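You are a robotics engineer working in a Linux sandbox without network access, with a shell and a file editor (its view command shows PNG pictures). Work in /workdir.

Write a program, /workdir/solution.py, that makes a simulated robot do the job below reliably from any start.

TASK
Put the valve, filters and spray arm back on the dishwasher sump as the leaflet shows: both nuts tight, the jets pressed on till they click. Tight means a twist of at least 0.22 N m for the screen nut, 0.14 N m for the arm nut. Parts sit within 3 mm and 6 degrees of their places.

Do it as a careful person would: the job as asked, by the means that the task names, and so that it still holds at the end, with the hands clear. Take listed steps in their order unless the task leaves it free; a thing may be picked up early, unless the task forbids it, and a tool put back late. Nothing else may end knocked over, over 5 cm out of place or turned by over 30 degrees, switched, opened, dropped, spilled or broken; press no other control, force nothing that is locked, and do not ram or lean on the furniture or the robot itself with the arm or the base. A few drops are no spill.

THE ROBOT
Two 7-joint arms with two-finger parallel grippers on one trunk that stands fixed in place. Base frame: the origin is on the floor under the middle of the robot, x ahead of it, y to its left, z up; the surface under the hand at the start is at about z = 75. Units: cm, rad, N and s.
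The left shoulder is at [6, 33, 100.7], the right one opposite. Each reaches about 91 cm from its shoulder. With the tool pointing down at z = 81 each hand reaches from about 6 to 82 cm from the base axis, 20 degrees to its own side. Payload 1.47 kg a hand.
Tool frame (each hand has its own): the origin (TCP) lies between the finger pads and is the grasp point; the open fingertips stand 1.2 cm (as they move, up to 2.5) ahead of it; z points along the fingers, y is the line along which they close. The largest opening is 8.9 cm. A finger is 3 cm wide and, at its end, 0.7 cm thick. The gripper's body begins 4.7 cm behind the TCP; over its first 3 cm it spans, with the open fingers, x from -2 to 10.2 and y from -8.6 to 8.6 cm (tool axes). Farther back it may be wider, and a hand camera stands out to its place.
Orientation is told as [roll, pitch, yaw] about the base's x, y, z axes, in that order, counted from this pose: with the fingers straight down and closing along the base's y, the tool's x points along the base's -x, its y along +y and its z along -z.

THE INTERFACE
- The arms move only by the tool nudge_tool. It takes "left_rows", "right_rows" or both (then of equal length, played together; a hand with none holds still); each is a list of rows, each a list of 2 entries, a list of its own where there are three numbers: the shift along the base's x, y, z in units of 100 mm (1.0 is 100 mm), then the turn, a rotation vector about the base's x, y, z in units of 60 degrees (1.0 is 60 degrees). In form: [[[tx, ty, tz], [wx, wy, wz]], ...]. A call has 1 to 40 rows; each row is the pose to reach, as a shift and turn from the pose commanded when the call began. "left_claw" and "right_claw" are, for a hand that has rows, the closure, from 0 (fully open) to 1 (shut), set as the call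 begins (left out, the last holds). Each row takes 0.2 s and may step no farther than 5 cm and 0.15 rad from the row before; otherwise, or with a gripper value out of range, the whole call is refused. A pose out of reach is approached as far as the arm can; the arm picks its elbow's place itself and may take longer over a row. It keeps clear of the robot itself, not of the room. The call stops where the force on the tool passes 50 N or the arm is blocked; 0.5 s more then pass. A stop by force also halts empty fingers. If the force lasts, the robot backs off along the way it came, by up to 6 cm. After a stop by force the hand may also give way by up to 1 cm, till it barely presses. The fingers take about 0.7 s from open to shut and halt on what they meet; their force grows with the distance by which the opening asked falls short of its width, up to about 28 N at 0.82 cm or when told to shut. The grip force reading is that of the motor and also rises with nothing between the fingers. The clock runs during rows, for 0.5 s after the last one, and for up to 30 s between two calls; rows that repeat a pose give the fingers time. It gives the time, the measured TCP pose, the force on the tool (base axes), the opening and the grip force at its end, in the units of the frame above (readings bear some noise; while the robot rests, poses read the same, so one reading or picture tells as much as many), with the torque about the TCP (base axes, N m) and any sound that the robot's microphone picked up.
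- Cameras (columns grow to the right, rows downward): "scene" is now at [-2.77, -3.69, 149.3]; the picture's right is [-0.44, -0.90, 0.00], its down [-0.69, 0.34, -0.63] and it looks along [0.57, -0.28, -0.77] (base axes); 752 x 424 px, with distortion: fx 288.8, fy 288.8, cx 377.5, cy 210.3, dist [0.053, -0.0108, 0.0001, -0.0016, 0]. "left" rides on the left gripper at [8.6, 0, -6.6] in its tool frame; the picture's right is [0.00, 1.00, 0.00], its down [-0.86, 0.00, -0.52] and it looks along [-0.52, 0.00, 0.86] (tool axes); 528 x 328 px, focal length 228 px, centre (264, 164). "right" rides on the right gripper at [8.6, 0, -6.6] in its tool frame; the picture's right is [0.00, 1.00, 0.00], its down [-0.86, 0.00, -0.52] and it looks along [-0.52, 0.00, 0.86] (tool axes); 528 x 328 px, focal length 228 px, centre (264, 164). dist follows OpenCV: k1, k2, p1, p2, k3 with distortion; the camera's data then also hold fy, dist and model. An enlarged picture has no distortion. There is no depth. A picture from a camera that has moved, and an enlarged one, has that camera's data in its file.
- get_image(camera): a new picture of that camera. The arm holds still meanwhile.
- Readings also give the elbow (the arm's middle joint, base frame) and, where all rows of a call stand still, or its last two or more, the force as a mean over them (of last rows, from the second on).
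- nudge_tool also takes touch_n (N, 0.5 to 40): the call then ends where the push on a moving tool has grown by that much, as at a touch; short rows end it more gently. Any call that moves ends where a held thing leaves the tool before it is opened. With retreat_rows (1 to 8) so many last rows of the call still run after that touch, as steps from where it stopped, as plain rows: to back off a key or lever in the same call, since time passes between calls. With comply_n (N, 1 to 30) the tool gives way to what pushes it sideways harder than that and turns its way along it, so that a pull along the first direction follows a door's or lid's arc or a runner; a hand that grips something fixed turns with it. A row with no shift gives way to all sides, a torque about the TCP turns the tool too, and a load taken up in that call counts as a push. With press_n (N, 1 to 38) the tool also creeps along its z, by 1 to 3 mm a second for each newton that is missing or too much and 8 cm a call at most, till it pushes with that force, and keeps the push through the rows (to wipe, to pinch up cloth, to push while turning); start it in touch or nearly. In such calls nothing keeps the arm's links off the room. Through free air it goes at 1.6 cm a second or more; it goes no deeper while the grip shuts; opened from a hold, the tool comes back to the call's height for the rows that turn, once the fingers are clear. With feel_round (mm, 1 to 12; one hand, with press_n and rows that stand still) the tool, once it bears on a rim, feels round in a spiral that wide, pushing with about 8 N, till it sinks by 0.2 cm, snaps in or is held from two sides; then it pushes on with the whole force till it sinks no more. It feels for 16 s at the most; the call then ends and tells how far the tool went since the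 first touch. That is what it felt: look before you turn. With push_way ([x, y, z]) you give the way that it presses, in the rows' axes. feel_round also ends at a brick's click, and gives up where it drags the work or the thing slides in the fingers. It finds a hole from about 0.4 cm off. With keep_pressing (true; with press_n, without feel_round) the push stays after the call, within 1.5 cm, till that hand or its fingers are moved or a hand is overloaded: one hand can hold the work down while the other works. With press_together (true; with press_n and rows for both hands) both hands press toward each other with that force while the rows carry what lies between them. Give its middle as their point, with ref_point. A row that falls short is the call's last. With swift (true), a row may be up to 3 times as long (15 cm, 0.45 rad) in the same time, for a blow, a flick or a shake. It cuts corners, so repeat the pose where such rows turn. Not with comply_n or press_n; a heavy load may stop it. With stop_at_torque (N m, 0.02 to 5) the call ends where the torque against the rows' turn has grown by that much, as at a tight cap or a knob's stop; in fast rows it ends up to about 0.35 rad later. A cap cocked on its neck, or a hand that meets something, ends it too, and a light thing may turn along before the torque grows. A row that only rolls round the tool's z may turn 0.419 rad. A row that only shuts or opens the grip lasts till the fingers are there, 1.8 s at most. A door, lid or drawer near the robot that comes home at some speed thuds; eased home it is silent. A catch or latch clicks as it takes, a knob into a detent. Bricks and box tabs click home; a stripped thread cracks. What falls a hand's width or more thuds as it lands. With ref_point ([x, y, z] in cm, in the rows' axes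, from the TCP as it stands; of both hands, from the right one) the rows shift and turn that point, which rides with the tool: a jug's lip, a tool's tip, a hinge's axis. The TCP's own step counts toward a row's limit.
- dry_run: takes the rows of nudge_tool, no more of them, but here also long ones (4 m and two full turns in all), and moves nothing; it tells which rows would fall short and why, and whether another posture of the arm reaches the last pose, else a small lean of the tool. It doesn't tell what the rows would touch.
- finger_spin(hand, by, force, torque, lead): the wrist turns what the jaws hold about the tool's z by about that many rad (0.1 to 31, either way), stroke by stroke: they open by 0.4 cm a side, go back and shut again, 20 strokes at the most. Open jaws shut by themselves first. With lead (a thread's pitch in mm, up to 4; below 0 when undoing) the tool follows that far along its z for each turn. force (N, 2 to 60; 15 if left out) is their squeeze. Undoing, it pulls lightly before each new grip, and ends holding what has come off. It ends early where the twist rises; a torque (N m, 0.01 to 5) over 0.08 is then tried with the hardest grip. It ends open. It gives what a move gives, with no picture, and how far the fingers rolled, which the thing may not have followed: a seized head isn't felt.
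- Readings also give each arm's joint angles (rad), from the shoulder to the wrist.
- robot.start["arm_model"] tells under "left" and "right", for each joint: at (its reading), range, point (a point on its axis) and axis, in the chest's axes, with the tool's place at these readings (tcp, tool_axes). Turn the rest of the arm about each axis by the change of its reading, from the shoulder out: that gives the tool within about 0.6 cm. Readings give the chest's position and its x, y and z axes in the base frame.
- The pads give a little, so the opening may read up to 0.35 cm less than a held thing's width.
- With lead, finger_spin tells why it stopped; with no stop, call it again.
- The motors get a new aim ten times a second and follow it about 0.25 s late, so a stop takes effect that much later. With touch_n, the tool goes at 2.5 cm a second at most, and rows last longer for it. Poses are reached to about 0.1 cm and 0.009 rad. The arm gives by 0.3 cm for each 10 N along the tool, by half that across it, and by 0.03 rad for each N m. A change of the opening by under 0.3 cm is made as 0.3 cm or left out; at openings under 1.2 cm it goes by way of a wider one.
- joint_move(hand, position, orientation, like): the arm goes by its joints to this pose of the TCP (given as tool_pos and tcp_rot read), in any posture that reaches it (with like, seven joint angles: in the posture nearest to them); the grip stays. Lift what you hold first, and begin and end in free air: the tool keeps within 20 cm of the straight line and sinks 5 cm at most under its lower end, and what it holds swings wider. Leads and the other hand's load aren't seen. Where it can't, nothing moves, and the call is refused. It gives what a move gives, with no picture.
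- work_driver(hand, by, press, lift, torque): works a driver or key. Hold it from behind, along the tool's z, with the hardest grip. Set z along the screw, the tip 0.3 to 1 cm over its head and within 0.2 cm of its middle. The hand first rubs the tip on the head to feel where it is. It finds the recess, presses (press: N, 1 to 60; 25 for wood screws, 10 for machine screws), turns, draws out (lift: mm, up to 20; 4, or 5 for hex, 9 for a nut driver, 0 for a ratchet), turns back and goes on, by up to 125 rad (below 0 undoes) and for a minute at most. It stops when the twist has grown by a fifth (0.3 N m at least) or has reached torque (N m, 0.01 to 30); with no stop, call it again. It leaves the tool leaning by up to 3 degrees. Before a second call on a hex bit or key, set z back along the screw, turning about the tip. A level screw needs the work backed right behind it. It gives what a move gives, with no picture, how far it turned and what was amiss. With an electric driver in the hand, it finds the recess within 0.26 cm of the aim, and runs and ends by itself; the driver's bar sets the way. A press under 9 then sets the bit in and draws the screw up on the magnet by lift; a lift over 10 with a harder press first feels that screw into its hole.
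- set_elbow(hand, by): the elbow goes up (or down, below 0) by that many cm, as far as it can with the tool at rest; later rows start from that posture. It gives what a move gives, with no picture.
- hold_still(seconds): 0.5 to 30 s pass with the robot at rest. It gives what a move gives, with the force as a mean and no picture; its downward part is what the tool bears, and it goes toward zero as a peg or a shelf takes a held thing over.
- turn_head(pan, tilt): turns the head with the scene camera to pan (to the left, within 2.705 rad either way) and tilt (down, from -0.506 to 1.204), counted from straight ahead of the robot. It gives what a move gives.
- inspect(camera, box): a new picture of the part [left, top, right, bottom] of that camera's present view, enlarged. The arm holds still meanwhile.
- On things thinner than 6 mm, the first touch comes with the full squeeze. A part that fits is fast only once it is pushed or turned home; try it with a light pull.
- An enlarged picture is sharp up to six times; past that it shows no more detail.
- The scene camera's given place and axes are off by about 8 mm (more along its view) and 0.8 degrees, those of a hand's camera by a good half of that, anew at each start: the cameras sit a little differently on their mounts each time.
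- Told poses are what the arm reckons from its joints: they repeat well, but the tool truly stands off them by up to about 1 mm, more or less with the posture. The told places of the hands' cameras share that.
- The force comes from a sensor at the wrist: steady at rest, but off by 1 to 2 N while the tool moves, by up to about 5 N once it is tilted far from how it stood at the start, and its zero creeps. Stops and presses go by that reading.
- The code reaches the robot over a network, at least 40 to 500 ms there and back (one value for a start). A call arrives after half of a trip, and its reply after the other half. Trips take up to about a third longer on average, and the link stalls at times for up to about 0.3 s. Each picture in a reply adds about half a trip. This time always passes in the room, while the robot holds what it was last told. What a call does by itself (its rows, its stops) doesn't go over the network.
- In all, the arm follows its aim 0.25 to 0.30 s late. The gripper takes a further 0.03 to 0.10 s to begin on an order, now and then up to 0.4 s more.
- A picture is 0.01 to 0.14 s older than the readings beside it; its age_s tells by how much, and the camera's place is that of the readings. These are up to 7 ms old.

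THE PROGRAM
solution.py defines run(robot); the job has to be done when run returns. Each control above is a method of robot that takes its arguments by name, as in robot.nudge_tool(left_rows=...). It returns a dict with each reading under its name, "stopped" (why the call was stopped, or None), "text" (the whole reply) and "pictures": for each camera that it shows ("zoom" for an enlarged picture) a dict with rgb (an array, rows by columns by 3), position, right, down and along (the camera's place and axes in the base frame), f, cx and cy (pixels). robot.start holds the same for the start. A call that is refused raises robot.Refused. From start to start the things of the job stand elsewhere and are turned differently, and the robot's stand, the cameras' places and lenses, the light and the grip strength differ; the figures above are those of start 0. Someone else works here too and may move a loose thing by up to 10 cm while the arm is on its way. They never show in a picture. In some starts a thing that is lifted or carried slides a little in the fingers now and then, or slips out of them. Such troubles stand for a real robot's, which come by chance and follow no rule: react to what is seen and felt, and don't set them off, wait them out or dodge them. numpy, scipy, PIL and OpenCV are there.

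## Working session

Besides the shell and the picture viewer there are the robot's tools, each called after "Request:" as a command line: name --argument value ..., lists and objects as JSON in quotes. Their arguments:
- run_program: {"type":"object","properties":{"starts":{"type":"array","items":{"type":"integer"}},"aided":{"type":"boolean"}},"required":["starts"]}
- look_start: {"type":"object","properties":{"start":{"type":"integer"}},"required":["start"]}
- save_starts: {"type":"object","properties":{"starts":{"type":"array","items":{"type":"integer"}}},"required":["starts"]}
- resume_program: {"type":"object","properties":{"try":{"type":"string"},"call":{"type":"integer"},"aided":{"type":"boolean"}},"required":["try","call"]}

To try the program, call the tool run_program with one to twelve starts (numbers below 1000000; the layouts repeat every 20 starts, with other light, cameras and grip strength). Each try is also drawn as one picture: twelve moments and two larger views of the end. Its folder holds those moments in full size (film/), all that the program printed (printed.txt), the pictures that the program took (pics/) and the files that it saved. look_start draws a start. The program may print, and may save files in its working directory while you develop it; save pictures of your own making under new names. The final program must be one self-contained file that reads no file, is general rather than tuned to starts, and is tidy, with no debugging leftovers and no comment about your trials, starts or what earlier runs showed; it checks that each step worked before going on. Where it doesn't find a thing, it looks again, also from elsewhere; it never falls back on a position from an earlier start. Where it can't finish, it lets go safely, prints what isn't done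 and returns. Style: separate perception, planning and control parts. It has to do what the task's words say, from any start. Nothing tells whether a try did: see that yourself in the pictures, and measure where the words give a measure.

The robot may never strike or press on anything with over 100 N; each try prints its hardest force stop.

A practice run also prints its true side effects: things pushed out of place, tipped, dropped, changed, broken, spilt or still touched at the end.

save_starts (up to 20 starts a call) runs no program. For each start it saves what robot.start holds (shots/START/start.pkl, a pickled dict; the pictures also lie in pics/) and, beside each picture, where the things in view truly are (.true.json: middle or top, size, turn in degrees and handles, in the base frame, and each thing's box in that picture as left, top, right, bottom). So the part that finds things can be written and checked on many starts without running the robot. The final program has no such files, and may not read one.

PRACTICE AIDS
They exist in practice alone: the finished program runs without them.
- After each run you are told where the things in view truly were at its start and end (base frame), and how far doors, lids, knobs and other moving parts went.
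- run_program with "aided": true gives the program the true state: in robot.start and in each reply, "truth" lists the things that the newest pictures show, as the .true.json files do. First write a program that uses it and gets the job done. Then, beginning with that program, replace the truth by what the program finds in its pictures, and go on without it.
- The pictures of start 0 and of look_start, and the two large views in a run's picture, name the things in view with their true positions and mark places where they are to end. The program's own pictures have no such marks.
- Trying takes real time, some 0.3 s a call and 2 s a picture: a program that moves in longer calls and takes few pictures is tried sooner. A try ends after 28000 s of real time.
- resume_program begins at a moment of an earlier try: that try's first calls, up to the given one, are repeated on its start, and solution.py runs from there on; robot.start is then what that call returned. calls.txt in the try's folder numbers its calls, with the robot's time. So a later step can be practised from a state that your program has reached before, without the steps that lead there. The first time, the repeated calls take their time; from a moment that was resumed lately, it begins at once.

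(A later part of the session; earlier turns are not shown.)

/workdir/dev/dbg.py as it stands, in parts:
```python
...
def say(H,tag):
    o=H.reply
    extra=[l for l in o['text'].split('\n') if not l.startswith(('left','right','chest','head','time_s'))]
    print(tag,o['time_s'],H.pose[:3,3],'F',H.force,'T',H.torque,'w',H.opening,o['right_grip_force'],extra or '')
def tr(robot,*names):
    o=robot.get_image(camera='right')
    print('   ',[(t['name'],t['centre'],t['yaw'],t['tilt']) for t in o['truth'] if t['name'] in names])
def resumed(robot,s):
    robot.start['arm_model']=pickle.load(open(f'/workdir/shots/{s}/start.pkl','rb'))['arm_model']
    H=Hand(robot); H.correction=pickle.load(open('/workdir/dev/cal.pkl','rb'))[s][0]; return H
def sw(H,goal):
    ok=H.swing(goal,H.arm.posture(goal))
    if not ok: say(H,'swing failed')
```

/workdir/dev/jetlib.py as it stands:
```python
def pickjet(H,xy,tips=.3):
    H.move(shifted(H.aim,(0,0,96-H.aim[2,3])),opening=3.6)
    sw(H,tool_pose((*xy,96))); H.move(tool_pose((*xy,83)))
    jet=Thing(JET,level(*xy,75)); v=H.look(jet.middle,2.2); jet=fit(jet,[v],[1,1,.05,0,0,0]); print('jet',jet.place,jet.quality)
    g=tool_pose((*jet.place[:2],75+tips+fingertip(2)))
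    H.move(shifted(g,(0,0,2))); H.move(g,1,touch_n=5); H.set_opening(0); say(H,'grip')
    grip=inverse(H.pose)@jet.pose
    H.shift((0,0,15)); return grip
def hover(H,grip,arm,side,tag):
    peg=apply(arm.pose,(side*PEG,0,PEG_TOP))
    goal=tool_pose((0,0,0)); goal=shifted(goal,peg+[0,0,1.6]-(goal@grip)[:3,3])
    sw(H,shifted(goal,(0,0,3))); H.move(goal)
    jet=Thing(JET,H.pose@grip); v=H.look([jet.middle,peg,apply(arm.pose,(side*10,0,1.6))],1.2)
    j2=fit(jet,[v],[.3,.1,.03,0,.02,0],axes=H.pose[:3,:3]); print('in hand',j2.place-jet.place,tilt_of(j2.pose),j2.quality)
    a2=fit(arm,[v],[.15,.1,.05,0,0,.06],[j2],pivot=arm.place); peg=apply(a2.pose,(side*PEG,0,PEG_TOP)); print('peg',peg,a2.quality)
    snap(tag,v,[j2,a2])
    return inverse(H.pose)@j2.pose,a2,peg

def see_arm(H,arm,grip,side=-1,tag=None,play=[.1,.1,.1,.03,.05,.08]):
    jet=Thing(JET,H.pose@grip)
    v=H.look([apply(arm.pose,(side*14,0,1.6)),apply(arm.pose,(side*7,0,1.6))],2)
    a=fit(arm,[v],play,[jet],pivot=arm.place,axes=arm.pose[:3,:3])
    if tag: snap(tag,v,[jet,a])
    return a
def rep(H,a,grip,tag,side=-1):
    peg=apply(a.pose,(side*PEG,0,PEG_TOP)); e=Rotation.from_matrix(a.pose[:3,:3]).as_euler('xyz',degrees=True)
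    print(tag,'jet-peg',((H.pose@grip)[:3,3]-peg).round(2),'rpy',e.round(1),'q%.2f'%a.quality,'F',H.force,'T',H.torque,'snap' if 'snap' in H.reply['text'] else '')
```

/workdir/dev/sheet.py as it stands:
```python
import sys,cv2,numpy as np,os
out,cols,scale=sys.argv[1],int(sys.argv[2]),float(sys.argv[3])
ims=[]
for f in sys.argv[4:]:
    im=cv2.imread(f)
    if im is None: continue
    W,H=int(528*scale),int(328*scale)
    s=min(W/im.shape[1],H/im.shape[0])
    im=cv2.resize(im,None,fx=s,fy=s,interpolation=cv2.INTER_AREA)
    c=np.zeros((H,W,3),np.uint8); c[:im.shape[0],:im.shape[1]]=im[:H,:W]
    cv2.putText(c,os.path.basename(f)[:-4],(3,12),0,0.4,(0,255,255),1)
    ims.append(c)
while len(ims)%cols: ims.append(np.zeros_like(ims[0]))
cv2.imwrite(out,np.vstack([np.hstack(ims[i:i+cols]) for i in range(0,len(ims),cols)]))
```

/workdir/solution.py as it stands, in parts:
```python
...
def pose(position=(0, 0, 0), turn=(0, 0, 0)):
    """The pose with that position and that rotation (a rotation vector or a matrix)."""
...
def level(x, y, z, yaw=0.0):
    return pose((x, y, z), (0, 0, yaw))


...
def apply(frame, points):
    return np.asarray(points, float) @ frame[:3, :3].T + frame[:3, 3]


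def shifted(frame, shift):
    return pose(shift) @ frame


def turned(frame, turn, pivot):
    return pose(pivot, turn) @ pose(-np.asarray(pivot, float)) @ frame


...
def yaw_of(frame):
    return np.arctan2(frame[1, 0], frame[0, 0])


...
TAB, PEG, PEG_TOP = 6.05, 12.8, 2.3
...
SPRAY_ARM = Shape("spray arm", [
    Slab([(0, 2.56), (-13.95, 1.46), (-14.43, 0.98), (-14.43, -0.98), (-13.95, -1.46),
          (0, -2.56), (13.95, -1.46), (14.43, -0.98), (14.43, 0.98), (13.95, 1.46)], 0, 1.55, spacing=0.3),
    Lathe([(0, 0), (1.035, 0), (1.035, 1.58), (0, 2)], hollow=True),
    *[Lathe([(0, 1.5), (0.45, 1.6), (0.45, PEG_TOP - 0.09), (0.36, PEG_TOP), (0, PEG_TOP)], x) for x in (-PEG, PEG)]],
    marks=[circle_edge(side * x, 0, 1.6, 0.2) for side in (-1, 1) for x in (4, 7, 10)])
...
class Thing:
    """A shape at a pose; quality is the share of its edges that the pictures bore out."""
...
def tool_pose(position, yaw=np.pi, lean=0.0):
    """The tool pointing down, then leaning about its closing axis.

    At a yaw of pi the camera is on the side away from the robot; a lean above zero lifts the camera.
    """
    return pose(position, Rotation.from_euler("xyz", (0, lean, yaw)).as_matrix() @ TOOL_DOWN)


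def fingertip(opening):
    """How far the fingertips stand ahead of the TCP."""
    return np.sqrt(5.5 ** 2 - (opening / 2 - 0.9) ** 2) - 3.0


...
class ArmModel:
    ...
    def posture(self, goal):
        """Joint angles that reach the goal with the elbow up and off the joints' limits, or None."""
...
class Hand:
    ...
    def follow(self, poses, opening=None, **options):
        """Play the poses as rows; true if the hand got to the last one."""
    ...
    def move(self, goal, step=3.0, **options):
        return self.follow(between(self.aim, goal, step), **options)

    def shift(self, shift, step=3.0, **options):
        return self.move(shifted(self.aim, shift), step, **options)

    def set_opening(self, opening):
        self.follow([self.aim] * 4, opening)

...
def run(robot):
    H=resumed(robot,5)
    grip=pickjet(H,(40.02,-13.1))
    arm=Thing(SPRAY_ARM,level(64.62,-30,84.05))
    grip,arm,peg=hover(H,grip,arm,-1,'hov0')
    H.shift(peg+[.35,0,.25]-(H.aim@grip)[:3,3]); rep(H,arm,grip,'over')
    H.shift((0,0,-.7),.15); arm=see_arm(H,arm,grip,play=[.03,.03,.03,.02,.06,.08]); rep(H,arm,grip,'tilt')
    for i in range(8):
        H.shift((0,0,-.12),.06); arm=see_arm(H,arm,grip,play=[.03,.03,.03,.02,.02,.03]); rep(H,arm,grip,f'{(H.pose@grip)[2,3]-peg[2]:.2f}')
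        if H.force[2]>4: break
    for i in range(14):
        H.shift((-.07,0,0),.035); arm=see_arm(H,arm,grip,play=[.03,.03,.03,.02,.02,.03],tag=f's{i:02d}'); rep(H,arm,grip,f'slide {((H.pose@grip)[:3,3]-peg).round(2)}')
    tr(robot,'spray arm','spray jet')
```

Request:
resume_program --try "runs/011_start5" --call 200 --aided true

```text
start 5: the program ran to its end; ended at 562 s after 51 calls; force stops 0; side effects: wu jet0 is still touched; picture: runs/019_start5/film.png
truly, at the start (base frame, cm): check valve middle [37.5, -18.4, 76.3], turned -58.0 degrees; filter screen middle [84.4, -32.8, 75.9], turned -84.0 degrees; fine filter middle [44.4, -27.7, 77.8], turned 112.0 degrees; coarse filter middle [33.9, -24.4, 78.0], turned 159.0 degrees; thrust ring middle [36.4, -36.2, 75.4], turned -120.0 degrees; spray arm middle [66.6, -15.4, 76.1], turned -177.0 degrees; thrust ring middle [23.2, -10.5, 75.4], turned -38.0 degrees; screen nut middle [38.8, -54.2, 75.9], turned 24.0 degrees; arm nut middle [50.2, -46.8, 76.0], turned -95.0 degrees; spray jet middle [39.9, -13.1, 75.7], turned -92.0 degrees; spray jet middle [45.8, -19.1, 75.7], turned -43.0 degrees; dishwasher leaflet middle [68.0, -61.9, 88.3], turned 178.0 degrees; dishwasher sump middle [62.0, -32.2, 81.4], turned -180.0 degrees
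truly, at the end (base frame, cm): filter screen middle [62.0, -30.0, 82.1], turned 180.0 degrees; fine filter middle [55.8, -30.0, 79.4], turned 142.0 degrees; coarse filter middle [55.7, -30.1, 80.2], turned 180.0 degrees; spray arm middle [64.5, -30.0, 85.3], turned -180.0 degrees; screen nut middle [64.5, -30.0, 82.4], turned -114.0 degrees; arm nut middle [64.5, -30.0, 87.7], turned 28.0 degrees; spray jet middle [51.1, -30.0, 86.3], turned -99.0 degrees; spray jet middle [45.8, -19.1, 75.7], turned -43.0 degrees; dishwasher sump middle [62.0, -32.1, 81.4], turned -180.0 degrees; dishwasher leaflet middle [68.0, -61.9, 88.3], turned 178.0 degrees
5708246231079102
peg [ 51.834 -29.991  86.331] 0.6354922652244568
over jet-peg [0.35 0.14 0.27] rpy [ 0.   0.  -0.1] q0.64 F [-0.1  0.   0.7] T [ 0.02 -0.04  0.03] 
tilt jet-peg [0.38 0.11 0.09] rpy [ 0.  -2.4  0.1] q0.66 F [-2.3  0.3  1.1] T [-0.03  0.02  0.01] 
-0.55 jet-peg [0.36 0.05 0.04] rpy [ 0.3 -2.6  0.2] q0.67 F [-1.5 -0.1  0.6] T [ 0.03 -0.03  0.  ] 
-0.65 jet-peg [ 0.37  0.04 -0.  ] rpy [ 0.5 -2.8  0. ] q0.66 F [-0.5  0.   1.1] T [0.02 0.04 0.  ] 
-0.73 jet-peg [0.35 0.05 0.05] rpy [ 0.8 -3.4  0. ] q0.68 F [-2.7 -0.2  3.2] T [-0.01  0.05  0.01] 
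-0.77 jet-peg [0.35 0.05 0.  ] rpy [ 0.7 -3.4  0.2] q0.66 F [-4.7  0.1  5.5] T [0.02 0.11 0.  ] 
slide [ 0.27 -0.01 -0.77] jet-peg [0.34 0.09 0.03] rpy [ 0.9 -3.5  0.3] q0.66 F [-3.2  0.1  5.3] T [-0.01  0.09  0.01] 
slide [ 0.23  0.01 -0.8 ] jet-peg [ 0.3   0.02 -0.04] rpy [ 0.9 -3.3 -0.1] q0.65 F [-1.1 -0.2  2.9] T [-0.01  0.03  0.01] 
slide [ 0.22  0.06 -0.82] jet-peg [ 0.3   0.03 -0.07] rpy [ 1.  -3.3 -0.3] q0.65 F [ 1.6 -0.2  2.4] T [ 0.   -0.04  0.  ] 
slide [ 0.19  0.05 -0.82] jet-peg [ 0.28  0.06 -0.08] rpy [ 1.1 -3.2 -0.2] q0.67 F [3.7 0.1 2.1] T [ 0.02 -0.09  0.01] 
slide [ 0.19  0.02 -0.82] jet-peg [ 0.28  0.02 -0.07] rpy [ 1.1 -3.3 -0.2] q0.66 F [ 3.7 -0.3  2.4] T [ 0.03 -0.08  0.  ] 
slide [ 0.18  0.05 -0.77] jet-peg [ 0.28  0.05 -0.01] rpy [ 1.2 -3.3 -0.2] q0.68 F [ 5.4 -0.1  2.5] T [ 0.   -0.08  0.01] 
slide [ 0.18  0.02 -0.77] jet-peg [ 0.27  0.05 -0.  ] rpy [ 1.3 -3.4 -0. ] q0.68 F [6.4 0.2 2.7] T [ 0.03 -0.13  0.01] 
slide [ 0.18  0.03 -0.71] jet-peg [0.27 0.02 0.03] rpy [ 1.4 -3.2 -0.2] q0.70 F [ 7.4 -0.1  2.7] T [-0.01 -0.17  0.01] 
slide [ 0.17  0.03 -0.69] jet-peg [0.26 0.03 0.06] rpy [ 1.3 -3.3 -0.1] q0.70 F [7.3 0.  2.9] T [ 0.01 -0.16  0.01] 
slide [-0.06  0.02 -0.68] jet-peg [0.03 0.06 0.07] rpy [ 1.4 -3.3  0.1] q0.69 F [ 6.8 -0.1  2.8] T [ 0.03 -0.13  0.01] 
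slide [-0.09  0.02 -0.69] jet-peg [-0.01  0.07  0.05] rpy [ 1.5 -3.2  0.1] q0.67 F [5.8 0.1 2.5] T [ 0.   -0.19  0.01] 
slide [-0.18  0.02 -0.7 ] jet-peg [-0.08  0.03  0.07] rpy [ 1.6 -3.4 -0. ] q0.66 F [ 6.2 -0.1  2.7] T [ 0.05 -0.27  0.01] 
slide [-0.43  0.04 -0.82] jet-peg [-0.34  0.04 -0.06] rpy [ 1.5 -3.3  0. ] q0.66 F [ 4.8 -0.3  1.9] T [ 0.04 -0.3   0.  ] 
slide [-0.46  0.02 -0.85] jet-peg [-0.37  0.04 -0.13] rpy [ 1.4 -3.2  0.1] q0.67 F [4.  0.1 2.4] T [ 0.   -0.1   0.01] 
    [('spray arm', [64.5, -30.0, 85.3], 180.0, 4), ('spray jet', [51.1, -30.0, 86.3], -99.0, 42), ('spray jet', [45.8, -19.1, 75.7], -43.0, 0)]
```

```bash
cd /workdir && cut -c1-170 runs/017_start5/printed.txt; cut -c1-200 runs/015_start5/printed.txt
```

```text
jet [ 40.059 -13.095  75.026] 0.8578625917434692
grip 17.2 [ 40.06 -13.09  77.77] F [ 0.3 -0.2  0.3] T [0.02 0.04 0.01] w 1.99 27.8 
in hand [-0.016 -0.048 -0.02 ] 0.001574203881745495 0.6071550250053406
peg [ 53.989 -15.938  77.281] 0.6952011585235596
(0.3, 0) [ 0.28 -0.02  0.03] 25.5 [ 54.29 -15.9   80.07] F [0.4 0.3 0.8] T [-0.04  0.04  0.01] w 1.99 28.0 ["stopped in row 6 (right hand): the force on the tool changed 
(-0.3, 0) [-0.26  0.01  0.03] 29.4 [ 53.75 -15.87  80.07] F [0.3 0.3 0.3] T [-0.04  0.04  0.01] w 1.99 28.1 ["stopped in row 5 (right hand): the force on the tool changed
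(0, 0.3) [-0.04  0.29  0.05] 33.3 [ 53.97 -15.59  80.09] F [0.1 0.3 0.5] T [-0.03 -0.01  0.01] w 1.99 27.9 ["stopped in row 5 (right hand): the force on the tool changed 
(0.2, 0) [ 0.23 -0.02  0.03] 37.2 [ 54.24 -15.9   80.07] F [0.  0.  0.8] T [ 0.02 -0.03  0.02] w 1.99 28.0 ["stopped in row 5 (right hand): the force on the tool changed 
(-0.2, 0) [-0.18  0.05  0.04] 41.1 [ 53.83 -15.83  80.08] F [0.2 0.1 0.6] T [-0.01  0.03  0.02] w 1.99 28.3 ["stopped in row 5 (right hand): the force on the tool changed
(0, -0.2) [ 0.   -0.2   0.01] 45.3 [ 54.01 -16.08  80.05] F [-0.4 -0.4  0.6] T [ 0.03 -0.06  0.02] w 1.99 28.0 ["stopped in row 6 (right hand): the force on the tool chan
(0.1, 0) [ 0.13 -0.03  0.03] 49.2 [ 54.14 -15.91  80.07] F [-0.2  0.2  0.5] T [-0.02 -0.06  0.01] w 1.99 28.1 ["stopped in row 5 (right hand): the force on the tool chang
(-0.1, 0) [-0.14  0.07  0.03] 53.0 [ 53.87 -15.81  80.07] F [0.2 0.2 0.8] T [-0.05  0.01  0.02] w 1.99 27.7 ["stopped in row 5 (right hand): the force on the tool changed
(0, 0.1) [0.03 0.05 0.02] 57.0 [ 54.04 -15.83  80.06] F [-0.2 -0.2  0.8] T [ 0.04 -0.05  0.01] w 1.99 27.7 ["stopped in row 6 (right hand): the force on the tool changed 
(0, 0) [-0.02 -0.01 -0.01] 61.0 [ 53.99 -15.89  80.03] F [ 0.2 -0.2  0.3] T [0.04 0.01 0.01] w 1.99 27.8 ["stopped in row 5 (right hand): the force on the tool changed by
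    [('spray arm', [66.6, -15.4, 76.1], -177.0, 0), ('spray jet', [53.8, -15.9, 79.0], -92.0, 1), ('spray jet', [45.8, -19.1, 75.7], -43.0, 0)]
over 63.5 [ 53.99 -15.89  80.25] F [0.  0.  0.5] T [ 0.01 -0.02  0.  ] w 1.99 28.2 
down 0.07 64.7 [ 53.99 -15.89  80.11] F [-0.1 -0.2  0.4] T [ 0.04 -0.01  0.02] w 1.99 27.8 
down -0.00 66.0 [ 54.02 -15.88  80.04] F [-0.3  0.   2.2] T [-0.06  0.    0.02] w 1.99 27.9 
down -0.12 67.2 [ 54.01 -15.9   79.92] F [-0.2 -0.4  3.5] T [-0.02  0.04  0.01] w 1.99 28.3 
down -0.14 68.4 [ 54.01 -15.89  79.9 ] F [ 0.3 -1.2  4.4] T [-0.03  0.03  0.02] w 1.99 27.5 
    [('spray arm', [66.6, -15.3, 76.2], -177.0, 0), ('spray jet', [53.8, -15.9, 77.9], -92.0, 1), ('spray jet', [45.8, -19.1, 75.7], -43.0, 0)]
down -0.18 70.1 [ 53.99 -15.9   79.87] F [ 0.4 -0.5  5.7] T [-0.02  0.02  0.02] w 1.99 27.6 
down -0.21 71.4 [ 53.99 -15.9   79.84] F [-0.4 -0.9  7.4] T [-0.02  0.04  0.02] w 1.99 27.8 
down -0.31 72.6 [ 53.99 -15.88  79.74] F [ 0.7 -1.2  7.8] T [-0.05  0.    0.01] w 1.99 27.6 
down -0.38 73.8 [ 54.   -15.88  79.67] F [-0.4 -1.7  9.8] T [-0.06  0.    0.02] w 1.99 28.0 
    [('spray arm', [66.6, -15.4, 76.2], -178.0, 0), ('spray jet', [53.8, -15.9, 77.7], -92.0, 2), ('spray jet', [45.8, -19.1, 75.7], -43.0, 0)]
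down -0.42 75.5 [ 53.99 -15.87  79.63] F [ 0.  -0.9 11.3] T [-0.03 -0.02  0.01] w 1.99 28.1 
down -0.70 76.8 [ 53.98 -15.86  79.35] F [ 1.3 -0.4  8.8] T [ 0.   -0.01  0.01] w 1.99 28.6 ['heard: snap']
down -0.70 78.0 [ 53.97 -15.86  79.35] F [ 2.1 -1.   9.2] T [-0.03 -0.02  0.01] w 1.99 28.1 
down -0.70 79.2 [ 53.96 -15.85  79.35] F [ 0.2 -1.8 13.1] T [-0.04  0.02  0.  ] w 1.99 28.0 
    [('spray arm', [66.6, -15.4, 76.2], -178.0, 0), ('spray jet', [53.8, -15.9, 77.3], -92.0, 2), ('spray jet', [45.8, -19.1, 75.7], -43.0, 0)]
down -0.71 80.9 [ 53.97 -15.84  79.34] F [-0.3 -2.  14.6] T [-0.05  0.06  0.  ] w 1.99 27.0 
down -0.72 82.2 [ 53.96 -15.84  79.33] F [-0.3 -1.4 16.2] T [-0.03  0.05 -0.01] w 1.99 27.7 
down -0.73 83.4 [ 53.96 -15.83  79.32] F [-0.9 -2.6 19.6] T [-0.05  0.04  0.  ] w 1.99 27.8 
down -0.80 84.6 [ 53.99 -15.82  79.25] F [-1.4 -2.7 20.1] T [-0.06  0.01  0.02] w 1.99 27.9 
    [('spray arm', [66.6, -15.4, 76.2], -178.0, 0), ('spray jet', [53.8, -15.8, 77.3], -93.0, 0), ('spray jet', [45.8, -19.1, 75.7], -43.0, 0)]
down -0.85 86.3 [ 53.99 -15.81  79.2 ] F [-0.7 -1.7 20.4] T [-0.05 -0.03  0.03] w 1.99 28.3 
down -0.88 87.5 [ 53.99 -15.83  79.17] F [ 0.  -2.5 22. ] T [-0.08  0.05  0.05] w 1.99 28.0 
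down -0.88 88.8 [ 53.99 -15.83  79.17] F [-2.1 -3.6 26.2] T [-0.06  0.11  0.06] w 1.99 28.2 
    [('spray arm', [66.6, -15.4, 76.1], -178.0, 0), ('spray jet', [53.8, -15.8, 77.3], -93.0, 0), ('spray jet', [45.8, -19.1, 75.7], -43.0, 0)]
    [('spray arm', [66.5, -15.4, 76.1], -178.0, 0), ('spray jet', [53.8, -15.8, 77.3], -93.0, 0), ('spray jet', [45.8, -19.1, 75.7], -43.0, 0), ('dishwasher sump', [62.0,
jet [ 40.06  -13.121  75.015] 0.860424816608429
grip 515.8 [ 40.06 -13.15  77.79] F [ 0.2 -0.1  0.6] T [0.04 0.02 0.03] w 1.99 28.1 
in hand [-0.113 -0.027 -0.165] 0.009217352786950704 0.7079670429229736
peg [ 51.802 -29.991  86.328] 0.6445779204368591
over 523.8 [ 51.97 -29.92  89.45] F [0.1 0.  0.2] T [ 0.01 -0.01  0.01] w 1.99 28.3 
down 0.00 525.0 [ 51.92 -30.02  89.27] F [-0.2  0.   0.5] T [ 0.01 -0.06  0.  ] w 1.99 27.9 
down -0.19 526.3 [ 51.95 -29.99  89.08] F [-0.5  0.   0.5] T [ 0.02 -0.06  0.01] w 1.99 27.6 
down -0.38 527.5 [ 51.95 -29.99  88.89] F [-0.1 -0.3  0.7] T [0.07 0.   0.01] w 1.99 27.6 
    [('spray arm', [64.5, -30.0, 85.3], 178.0, 2), ('spray jet', [51.8, -30.0, 86.8], -92.0, 2), ('spray jet', [45.8, -19.1, 75.7], -43.0, 0)]
down -0.58 529.6 [ 51.95 -30.    88.69] F [-0.6 -0.3  0.8] T [ 0.07 -0.09  0.  ] w 1.99 28.6 
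down -0.73 530.9 [ 51.97 -29.98  88.54] F [-0.1  0.   1.3] T [0.02 0.01 0.01] w 1.99 27.8 
down -0.80 532.1 [ 51.99 -29.96  88.47] F [-1.2  0.2  3.9] T [0.01 0.01 0.  ] w 1.99 28.0 
    [('spray arm', [64.5, -30.0, 85.3], 178.0, 4), ('spray jet', [51.8, -30.0, 86.4], -92.0, 2), ('spray jet', [45.8, -19.1, 75.7], -43.0, 0)]
down -0.83 534.2 [ 51.99 -29.94  88.44] F [-2.5  0.1  6.5] T [0.03 0.07 0.02] w 1.99 28.1 
down -0.85 535.5 [ 52.   -29.91  88.42] F [-4.3  0.2 10.3] T [0.03 0.13 0.03] w 1.99 28.6 
down -0.87 536.7 [ 51.99 -29.95  88.4 ] F [-5.   0.4 13.4] T [0.09 0.12 0.03] w 1.99 27.8 
    [('spray arm', [64.5, -30.0, 85.3], 178.0, 4), ('spray jet', [51.8, -29.9, 86.3], -92.0, 2), ('spray jet', [45.8, -19.1, 75.7], -43.0, 0)]
down -0.94 538.8 [ 52.03 -29.96  88.33] F [-6.   0.3 16. ] T [0.1  0.14 0.04] w 1.99 28.5 
down -0.96 540.1 [ 52.06 -29.93  88.31] F [-5.9  0.  18.1] T [0.09 0.17 0.04] w 1.99 27.7 
down -1.07 541.3 [ 52.14 -29.9   88.2 ] F [-6.3 -0.4 20.2] T [0.14 0.17 0.05] w 2.04 27.6 
    [('spray arm', [64.5, -30.0, 85.3], 178.0, 4), ('spray jet', [52.0, -29.9, 86.3], -90.0, 7), ('spray jet', [45.8, -19.1, 75.7], -43.0, 0)]
down -1.20 543.4 [ 52.28 -29.89  88.07] F [-4.5  0.7 20.1] T [0.15 0.16 0.03] w 2.04 27.9 
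down -1.40 544.7 [ 52.38 -29.89  87.87] F [ 0.3  0.4 17.8] T [0.14 0.15 0.01] w 1.99 28.2 
down -1.63 545.9 [ 52.45 -29.88  87.64] F [ 2.   0.1 16.9] T [0.13 0.05 0.  ] w 1.99 27.6 
    [('spray arm', [64.5, -30.0, 85.3], 178.0, 4), ('spray jet', [52.3, -29.9, 86.1], -90.0, 32), ('spray jet', [45.8, -19.1, 75.7], -43.0, 0)]
down -1.74 548.0 [ 52.49 -29.94  87.53] F [-1.5 -0.5 20.4] T [ 0.09 -0.06 -0.01] w 1.99 27.7 
    [('spray arm', [64.5, -30.0, 85.2], 179.0, 0), ('spray jet', [52.2, -30.1, 86.8], -92.0, 29), ('spray jet', [45.8, -19.1, 75.7], -43.0, 0), ('dishwasher sump', [62.0, -32.1, 81.4], -180.0, 0)]
```

```bash
cd /workdir && sed -i 's/def hover(H,grip,arm,side,tag):/def hover(H,grip,arm,side,tag,yaw=np.pi):/; s/goal=tool_pose((0,0,0)); goal=shifted/goal=tool_pose((0,0,0),yaw); goal=shifted/' dev/jetlib.py && cat > dev/x10.py <<'E'

def run(robot):
    H=resumed(robot,5)
    grip=pickjet(H,(40.02,-13.1))
    arm=Thing(SPRAY_ARM,level(64.62,-30,84.05))
    grip,arm,peg=hover(H,grip,arm,-1,'hov0',1.5*np.pi)
    kinds={'fast':[(-.07,-1.0)],
           'diag+':[(.2,0),(.2,-.2),(.17,-.4),(.12,-.6),(-.1,-.8),(-.12,-1.0)],
           'diag-':[(-.25,0),(-.27,-.2),(-.29,-.4),(-.3,-.6),(-.12,-.8),(-.12,-1.0)],
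           'slow':[(-.02*k,-.2*k) for k in range(6)]}
    for k,name in enumerate(list(kinds)*3):
        path=kinds[name]
        arm=see_arm(H,Thing(SPRAY_ARM,level(64.62,-30,84.05,yaw_of(arm.pose))),grip,play=[.05,.05,.02,0,0,.15]); peg=apply(arm.pose,(-PEG,0,PEG_TOP))
        H.shift(peg+[path[0][0],0,.2]-(H.aim@grip)[:3,3]); H.follow([H.aim]*2); rep(H,arm,grip,f'--- {name}')
        base=shifted(H.aim,(-path[0][0],0,-.2))
        H.follow([shifted(base,(x,0,z)) for x,z in path]+[shifted(base,(path[-1][0],0,path[-1][1]))]*2)
        a=Thing(SPRAY_ARM,arm.pose@pose((0,0,.1),(0,-.06,0)))
        arm=see_arm(H,a,grip,tag=f'k{k}',play=[.03,.03,.03,.02,.02,.1]); rep(H,arm,grip,f'{((H.pose@grip)[:3,3]-peg).round(2)}')
        H.shift((0,0,1.8),.3)
    tr(robot,'spray arm','spray jet')
E
cat src/*.py dev/dbg.py dev/jetlib.py dev/x10.py > solution.py
```

```text
(no output)
```

Request:
resume_program --try "runs/011_start5" --call 200 --aided true

```text
start 5: the program ran to its end; ended at 616 s after 84 calls; force stops 0; side effects: wu jet0 is still touched; picture: runs/020_start5/film.png
truly, at the start (base frame, cm): check valve middle [37.5, -18.4, 76.3], turned -58.0 degrees; filter screen middle [84.4, -32.8, 75.9], turned -84.0 degrees; fine filter middle [44.4, -27.7, 77.8], turned 112.0 degrees; coarse filter middle [33.9, -24.4, 78.0], turned 159.0 degrees; thrust ring middle [36.4, -36.2, 75.4], turned -120.0 degrees; spray arm middle [66.6, -15.4, 76.1], turned -177.0 degrees; thrust ring middle [23.2, -10.5, 75.4], turned -38.0 degrees; screen nut middle [38.8, -54.2, 75.9], turned 24.0 degrees; arm nut middle [50.2, -46.8, 76.0], turned -95.0 degrees; spray jet middle [39.9, -13.1, 75.7], turned -92.0 degrees; spray jet middle [45.8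, -19.1, 75.7], turned -43.0 degrees; dishwasher leaflet middle [68.0, -61.9, 88.3], turned 178.0 degrees; dishwasher sump middle [62.0, -32.2, 81.4], turned -180.0 degrees
truly, at the end (base frame, cm): filter screen middle [62.1, -30.0, 82.1], turned 180.0 degrees; fine filter middle [55.8, -30.0, 79.4], turned 142.0 degrees; coarse filter middle [55.8, -30.1, 80.2], turned 180.0 degrees; spray arm middle [64.5, -29.9, 85.2], turned -158.0 degrees; thrust ring middle [64.5, -30.0, 86.1], turned -48.0 degrees; screen nut middle [64.5, -30.0, 82.4], turned -114.0 degrees; arm nut middle [64.5, -30.0, 87.7], turned 28.0 degrees; spray jet middle [52.2, -34.2, 87.9], turned -12.0 degrees; spray jet middle [45.8, -19.1, 75.7], turned -43.0 degrees; dishwasher sump middle [62.0, -32.1, 81.4], turned -180.0 degrees; dishwasher leaflet middle [68.0, -61.9, 88.3], turned 178.0 degrees
y [0.  0.  7.1] q0.56 F [-0.1  0.2  0.6] T [-0.02 -0.02  0.  ] 
[-0.1  -0.06 -0.85] jet-peg [-0.  -0.  -0.2] rpy [ 1.4 -3.3  7.1] q0.68 F [-0.8 -0.3  3.2] T [ 0.05 -0.01  0.02] 
--- diag- jet-peg [-0.27 -0.03  0.2 ] rpy [0.  0.  7.8] q0.53 F [-0.1  0.   0.7] T [ 0.02 -0.03 -0.01] 
[-0.06 -0.   -0.87] jet-peg [ 0.03 -0.03 -0.28] rpy [ 0.7 -3.1  7.5] q0.60 F [0.7 0.1 2.9] T [ 0.04 -0.01  0.01] 
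--- slow jet-peg [-0.01 -0.07  0.19] rpy [ 0.   0.  10.6] q0.58 F [ 0.  -0.2  0.7] T [ 0.06 -0.01  0.01] 
[-0.02 -0.02 -0.71] jet-peg [-0.05  0.58 -0.06] rpy [ 1.2 -3.3 13.1] q0.70 F [-1.9  0.   8. ] T [-0.01 -0.06  0.04] 
--- fast jet-peg [-0.08 -0.07  0.19] rpy [ 0.   0.  13.6] q0.60 F [0.1 0.2 0.5] T [0.   0.01 0.02] 
[ 0.   -0.02 -0.73] jet-peg [ 0.03  0.31 -0.03] rpy [ 1.1 -3.5 14.9] q0.70 F [-0.7 -0.3  5.2] T [-0.03 -0.02  0.  ] 
--- diag+ jet-peg [0.26 0.01 0.18] rpy [ 0.   0.  14.6] q0.54 F [0.  0.2 0.5] T [-0.01 -0.01  0.01] 
[-0.1  -0.04 -0.84] jet-peg [-0.02  0.02 -0.17] rpy [ 0.9 -3.4 14.7] q0.68 F [-0.8 -0.2  3.5] T [0.   0.03 0.01] 
--- diag- jet-peg [-0.24 -0.    0.2 ] rpy [ 0.   0.  15.2] q0.53 F [ 0.2 -0.1  0.7] T [0.03 0.02 0.01] 
[-0.04 -0.   -0.86] jet-peg [ 0.04 -0.08 -0.32] rpy [ 1.6 -2.8 14.6] q0.70 F [0.6 0.1 3. ] T [ 0.02 -0.04  0.  ] 
--- slow jet-peg [ 0.01 -0.04  0.22] rpy [ 0.   0.  15.5] q0.57 F [-0.1 -0.1  0.4] T [ 0.05 -0.03  0.01] 
[ 0.01 -0.05 -0.71] jet-peg [-0.09  0.49 -0.12] rpy [ 1.7 -3.1 17.6] q0.71 F [-1.  -0.7  5.2] T [0.01 0.1  0.01] 
--- fast jet-peg [-0.07 -0.03  0.2 ] rpy [ 0.   0.  18.3] q0.56 F [ 0.  -0.2  0.8] T [0.05 0.   0.02] 
[-0.01 -0.07 -0.79] jet-peg [ 0.31 -0.62 -0.06] rpy [ 1.5 -3.8 15.3] q0.68 F [0.6 0.2 4.6] T [0.05 0.   0.02] 
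--- diag+ jet-peg [0.16 0.04 0.2 ] rpy [ 0.   0.  15.5] q0.56 F [ 0.1 -0.4  0.4] T [0.09 0.01 0.03] 
[-0.05 -0.07 -0.88] jet-peg [ 0.01 -0.03 -0.3 ] rpy [ 1.6 -3.  15.3] q0.75 F [ 0.4 -0.4  3.3] T [0.1  0.02 0.01] 
--- diag- jet-peg [-0.26 -0.    0.19] rpy [ 0.  0. 18.] q0.56 F [ 0.5 -0.6  0.2] T [0.11 0.07 0.01] 
[-0.09 -0.   -0.91] jet-peg [-0.01  0.06 -0.23] rpy [ 1.4 -3.4 18. ] q0.76 F [-0.2  0.2  3.3] T [-0.02  0.01  0.01] 
--- slow jet-peg [-0.02 -0.07  0.22] rpy [ 0.   0.  18.5] q0.56 F [ 0.3 -0.1  0.8] T [0.03 0.03 0.02] 
[-0.01 -0.05 -0.71] jet-peg [-0.19  0.57 -0.12] rpy [ 1.8 -3.  21.1] q0.71 F [ 0.  -0.6  5. ] T [ 0.06 -0.06  0.03] 
    [('spray arm', [64.5, -29.9, 85.2], -158.0, 0), ('spray jet', [52.2, -34.2, 87.9], -12.0, 3), ('spray jet', [45.8, -19.1, 75.7], -43.0, 0)]
```

```bash
cd /workdir && cut -c1-130 runs/020_start5/printed.txt;  python3 dev/sheet.py pics/a.png 3 1 runs/020_start5/{hov0,k0,k1,k2,k3,k4}.png
```

```text
jet [ 40.055 -13.123  75.011] 0.8578236103057861
grip 515.8 [ 40.06 -13.13  77.8 ] F [ 0.1 -0.1  0.6] T [0.03 0.01 0.02] w 1.99 28.1 
in hand [ 0.068 -0.023 -0.022] 0.004578432388303648 0.6929181218147278
peg [ 51.809 -29.95   86.379] 0.6137330532073975
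--- fast jet-peg [-0.07  0.    0.24] rpy [ 0.   0.  -0.1] q0.54 F [-0.4  0.   0.4] T [ 0.   -0.07  0.01] 
[-0.06 -0.01 -1.03] jet-peg [-0.11  1.44 -0.73] rpy [ 1.1 -1.7  6.2] q0.41 F [-0.4  0.   0.5] T [ 0.01 -0.07  0.  ] 
--- diag+ jet-peg [ 0.19 -0.05  0.22] rpy [0.  0.  7.1] q0.56 F [-0.1  0.2  0.6] T [-0.02 -0.02  0.  ] 
[-0.1  -0.06 -0.85] jet-peg [-0.  -0.  -0.2] rpy [ 1.4 -3.3  7.1] q0.68 F [-0.8 -0.3  3.2] T [ 0.05 -0.01  0.02] 
--- diag- jet-peg [-0.27 -0.03  0.2 ] rpy [0.  0.  7.8] q0.53 F [-0.1  0.   0.7] T [ 0.02 -0.03 -0.01] 
[-0.06 -0.   -0.87] jet-peg [ 0.03 -0.03 -0.28] rpy [ 0.7 -3.1  7.5] q0.60 F [0.7 0.1 2.9] T [ 0.04 -0.01  0.01] 
--- slow jet-peg [-0.01 -0.07  0.19] rpy [ 0.   0.  10.6] q0.58 F [ 0.  -0.2  0.7] T [ 0.06 -0.01  0.01] 
[-0.02 -0.02 -0.71] jet-peg [-0.05  0.58 -0.06] rpy [ 1.2 -3.3 13.1] q0.70 F [-1.9  0.   8. ] T [-0.01 -0.06  0.04] 
--- fast jet-peg [-0.08 -0.07  0.19] rpy [ 0.   0.  13.6] q0.60 F [0.1 0.2 0.5] T [0.   0.01 0.02] 
[ 0.   -0.02 -0.73] jet-peg [ 0.03  0.31 -0.03] rpy [ 1.1 -3.5 14.9] q0.70 F [-0.7 -0.3  5.2] T [-0.03 -0.02  0.  ] 
--- diag+ jet-peg [0.26 0.01 0.18] rpy [ 0.   0.  14.6] q0.54 F [0.  0.2 0.5] T [-0.01 -0.01  0.01] 
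[-0.1  -0.04 -0.84] jet-peg [-0.02  0.02 -0.17] rpy [ 0.9 -3.4 14.7] q0.68 F [-0.8 -0.2  3.5] T [0.   0.03 0.01] 
--- diag- jet-peg [-0.24 -0.    0.2 ] rpy [ 0.   0.  15.2] q0.53 F [ 0.2 -0.1  0.7] T [0.03 0.02 0.01] 
[-0.04 -0.   -0.86] jet-peg [ 0.04 -0.08 -0.32] rpy [ 1.6 -2.8 14.6] q0.70 F [0.6 0.1 3. ] T [ 0.02 -0.04  0.  ] 
--- slow jet-peg [ 0.01 -0.04  0.22] rpy [ 0.   0.  15.5] q0.57 F [-0.1 -0.1  0.4] T [ 0.05 -0.03  0.01] 
[ 0.01 -0.05 -0.71] jet-peg [-0.09  0.49 -0.12] rpy [ 1.7 -3.1 17.6] q0.71 F [-1.  -0.7  5.2] T [0.01 0.1  0.01] 
--- fast jet-peg [-0.07 -0.03  0.2 ] rpy [ 0.   0.  18.3] q0.56 F [ 0.  -0.2  0.8] T [0.05 0.   0.02] 
[-0.01 -0.07 -0.79] jet-peg [ 0.31 -0.62 -0.06] rpy [ 1.5 -3.8 15.3] q0.68 F [0.6 0.2 4.6] T [0.05 0.   0.02] 
--- diag+ jet-peg [0.16 0.04 0.2 ] rpy [ 0.   0.  15.5] q0.56 F [ 0.1 -0.4  0.4] T [0.09 0.01 0.03] 
[-0.05 -0.07 -0.88] jet-peg [ 0.01 -0.03 -0.3 ] rpy [ 1.6 -3.  15.3] q0.75 F [ 0.4 -0.4  3.3] T [0.1  0.02 0.01] 
--- diag- jet-peg [-0.26 -0.    0.19] rpy [ 0.  0. 18.] q0.56 F [ 0.5 -0.6  0.2] T [0.11 0.07 0.01] 
[-0.09 -0.   -0.91] jet-peg [-0.01  0.06 -0.23] rpy [ 1.4 -3.4 18. ] q0.76 F [-0.2  0.2  3.3] T [-0.02  0.01  0.01] 
--- slow jet-peg [-0.02 -0.07  0.22] rpy [ 0.   0.  18.5] q0.56 F [ 0.3 -0.1  0.8] T [0.03 0.03 0.02] 
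[-0.01 -0.05 -0.71] jet-peg [-0.19  0.57 -0.12] rpy [ 1.8 -3.  21.1] q0.71 F [ 0.  -0.6  5. ] T [ 0.06 -0.06  0.03] 
    [('spray arm', [64.5, -29.9, 85.2], -158.0, 0), ('spray jet', [52.2, -34.2, 87.9], -12.0, 3), ('spray jet', [45.8, -19.1, 75.7
```

View /workdir/pics/a.png

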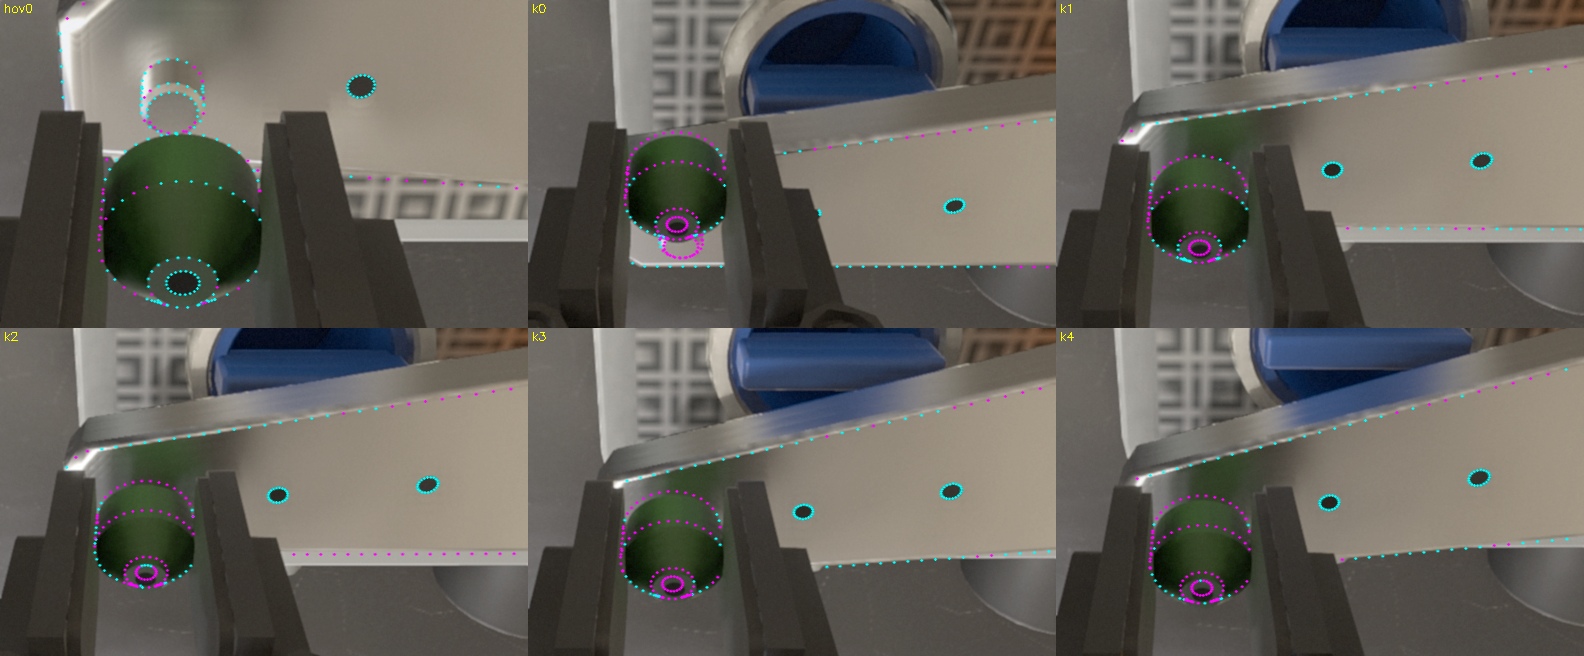

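```bash
cd /workdir && cat > dev/x11.py <<'E'

def press(robot,H,grip,arm,peg):
    path=[(.22,0),(.22,-.2),(.19,-.4),(.14,-.6),(-.1,-.8),(-.12,-1.0)]
    H.shift(peg+[path[0][0],0,.2]-(H.aim@grip)[:3,3]); H.follow([H.aim]*2); zero=H.force.copy()
    base=shifted(H.aim,(-path[0][0],0,-.2))
    H.follow([shifted(base,(x,0,z)) for x,z in path]+[shifted(base,(path[-1][0],0,path[-1][1]))]*2)
    for i in range(12):
        F=H.force-zero
        say(H,f'{((H.pose@grip)[:3,3]-peg).round(2)}')
        if 'snap' in H.reply['text'] or F[2]>22: break
        d=np.array([.04*F[0]-.05,.04*F[1],-.22])
        H.follow([shifted(H.aim,d/2)]+[shifted(H.aim,d)]*2)
    H.move(shifted(H.pose,(0,0,.85)),.2); say(H,'unload')
    tr(robot,'spray arm','spray jet')
    H.set_opening(3.0); H.shift((0,0,6)); tr(robot,'spray arm','spray jet','dishwasher sump','arm nut')
def run(robot):
    H=resumed(robot,5)
    grip=pickjet(H,(40.02,-13.1))
    arm=Thing(SPRAY_ARM,level(64.62,-30,84.05))
    grip,arm,peg=hover(H,grip,arm,-1,'hov0',1.5*np.pi)
    press(robot,H,grip,arm,peg)
    H.move(shifted(H.aim,(0,0,97-H.aim[2,3])),opening=7)
    g=tool_pose((64.62,-30,84.6+fingertip(5.1)),np.pi/2*0+np.pi)
    print(H.arm.posture(g),H.arm.posture(tool_pose(g[:3,3],0.01)),H.arm.posture(tool_pose(g[:3,3],-0.01)))
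    g=tool_pose((64.62,-30,84.6+fingertip(5.1)),np.pi)
    sw(H,shifted(g,(0,0,9))); H.move(g,1,touch_n=4); H.set_opening(4.6); say(H,'hub')
    H.move(turned(g,(0,0,np.pi/2),g[:3,3])); say(H,'turned'); H.set_opening(7); tr(robot,'spray arm','arm nut')
    H.shift((0,0,7)); g=tool_pose(g[:3,3],np.pi/2); H.move(tool_pose(H.aim[:3,3],np.pi)); H.move(shifted(g,(0,0,7))); H.move(g,1,touch_n=4); H.set_opening(4.6); say(H,'hub')
    H.move(turned(g,(0,0,np.pi/2),g[:3,3])); say(H,'turned'); H.set_opening(7); tr(robot,'spray arm','arm nut')
    H.shift((0,0,7))
    grip=pickjet(H,(45.94,-19.1))
    arm=Thing(SPRAY_ARM,level(64.62,-30,84.05))
    grip,arm,peg=hover(H,grip,arm,-1,'hov1',1.5*np.pi)
    press(robot,H,grip,arm,peg)
E
cat src/*.py dev/dbg.py dev/jetlib.py dev/x11.py > solution.py
```

```text
(no output)
```

Request:
resume_program --try "runs/011_start5" --call 200 --aided true

```text
start 5: the program ran to its end; ended at 614 s after 64 calls; force stops 0; side effects: none; picture: runs/021_start5/film.png
truly, at the start (base frame, cm): check valve middle [37.5, -18.4, 76.3], turned -58.0 degrees; filter screen middle [84.4, -32.8, 75.9], turned -84.0 degrees; fine filter middle [44.4, -27.7, 77.8], turned 112.0 degrees; coarse filter middle [33.9, -24.4, 78.0], turned 159.0 degrees; thrust ring middle [36.4, -36.2, 75.4], turned -120.0 degrees; spray arm middle [66.6, -15.4, 76.1], turned -177.0 degrees; thrust ring middle [23.2, -10.5, 75.4], turned -38.0 degrees; screen nut middle [38.8, -54.2, 75.9], turned 24.0 degrees; arm nut middle [50.2, -46.8, 76.0], turned -95.0 degrees; spray jet middle [39.9, -13.1, 75.7], turned -92.0 degrees; spray jet middle [45.8, -19.1, 75.7], turned -43.0 degrees; dishwasher leaflet middle [68.0, -61.9, 88.3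], turned 178.0 degrees; dishwasher sump middle [62.0, -32.2, 81.4], turned -180.0 degrees
truly, at the end (base frame, cm): filter screen middle [62.1, -30.0, 82.1], turned 180.0 degrees; fine filter middle [55.8, -30.0, 79.4], turned 142.0 degrees; coarse filter middle [55.8, -30.1, 80.2], turned 180.0 degrees; spray arm middle [64.6, -30.0, 85.2], turned 1.0 degrees; thrust ring middle [64.6, -30.0, 86.1], turned 113.0 degrees; screen nut middle [64.5, -30.0, 82.4], turned -114.0 degrees; arm nut middle [64.5, -30.0, 87.7], turned 28.0 degrees; spray jet middle [77.4, -29.9, 86.5], turned 179.0 degrees; spray jet middle [51.8, -30.1, 86.5], turned 47.0 degrees; dishwasher sump middle [62.0, -32.1, 81.4], turned -180.0 degrees; dishwasher leaflet middle [68.0, -61.9, 88.3], turned 178.0 degrees
[ 51.68 -29.84  87.7 ] F [ 0.9 -0.2  9.7] T [ 0.05 -0.14  0.02] w 1.99 27.4 ['heard: snap']
unload 536.4 [ 51.67 -29.87  88.07] F [3.9 0.1 0.6] T [ 0.02 -0.06  0.01] w 1.99 27.8 
    [('spray arm', [64.5, -30.0, 85.3], 180.0, 2), ('spray jet', [51.6, -30.0, 86.0], -2.0, 0), ('spray jet', [45.8, -19.1, 75.7], -43.0, 0)]
    [('spray arm', [64.6, -30.0, 85.2], -180.0, 0), ('arm nut', [64.5, -30.0, 87.7], 28.0, 0), ('spray jet', [51.8, -30.0, 86.5], -2.0, 2), ('spray jet', [45.8, -19.1, 75.7], -43.0, 0), ('dishwasher sump', [62.0, -32.1, 81.4], -180.0, 0)]
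[ 0.051  0.485 -0.     1.676  0.     0.98   0.051] None None
hub 551.2 [ 64.64 -29.99  86.84] F [0.1 0.1 0.8] T [-0.02  0.01  0.02] w 5.21 27.3 
turned 554.8 [ 64.61 -30.01  86.84] F [-0.6 -0.1  0.7] T [ 0.02 -0.03  0.01] w 5.21 27.1 
    [('spray arm', [64.5, -30.0, 85.2], -90.0, 0), ('arm nut', [64.5, -30.0, 87.7], 28.0, 0)]
hub 571.5 [ 64.6  -30.04  86.89] F [0.1 0.  1. ] T [0.01 0.02 0.  ] w 5.21 27.1 
turned 575.2 [ 64.58 -30.03  86.89] F [-0.3 -0.4  1.1] T [0.01 0.   0.01] w 5.21 27.2 
    [('spray arm', [64.6, -30.0, 85.2], 0.0, 0), ('arm nut', [64.5, -30.0, 87.7], 28.0, 0)]
jet [ 46.051 -19.083  75.027] 0.8518344759941101
grip 589.1 [ 46.06 -19.08  77.79] F [ 0.2 -0.2  0.7] T [0.05 0.01 0.02] w 1.96 28.1 
in hand [ 0.054 -0.055 -0.013] 0.0046950435246759506 0.7058081030845642
peg [ 51.9   -30.057  86.393] 0.6065812706947327
[-0.13 -0.01 -0.86] 600.5 [ 51.72 -30.01  88.31] F [-0.7  0.   3.3] T [ 0.03 -0.02  0.01] w 1.96 27.1 
[-0.14 -0.01 -0.91] 601.9 [ 51.71 -30.01  88.26] F [-1.7 -0.1  5.3] T [0.02 0.02 0.  ] w 1.96 27.7 
[-0.11  0.01 -1.  ] 603.4 [ 51.73 -29.99  88.17] F [-0.3 -0.2  7. ] T [ 0.05 -0.04  0.01] w 1.96 28.1 
[-0.14  0.02 -1.12] 604.8 [ 51.7  -29.98  88.05] F [ 0.1 -0.6  8.5] T [ 0.05 -0.05  0.  ] w 1.96 28.0 
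[-0.13  0.05 -1.19] 606.3 [ 51.7  -29.96  87.98] F [ 0.  -0.1 10.6] T [ 0.03 -0.05  0.02] w 1.96 27.9 
[-0.12  0.03 -1.5 ] 607.7 [ 51.71 -29.98  87.67] F [ 0.4  0.2 10.5] T [ 0.01 -0.08  0.03] w 1.96 28.1 ['heard: snap']
unload 609.5 [ 51.67 -30.02  88.05] F [ 2.6 -0.4  0.5] T [ 0.1  -0.11  0.03] w 1.96 27.7 
    [('spray arm', [64.5, -30.0, 85.3], 1.0, 2), ('spray jet', [77.2, -29.9, 87.0], 179.0, 4), ('spray jet', [51.6, -30.2, 86.0], 47.0, 1)]
    [('spray arm', [64.6, -30.0, 85.2], 1.0, 0), ('arm nut', [64.5, -30.0, 87.7], 28.0, 0), ('spray jet', [77.4, -29.9, 86.5], 179.0, 2), ('spray jet', [51.8, -30.1, 86.5], 47.0, 2), ('dishwasher sump', [62.0, -32.1, 81.4], -180.0, 0)]
```

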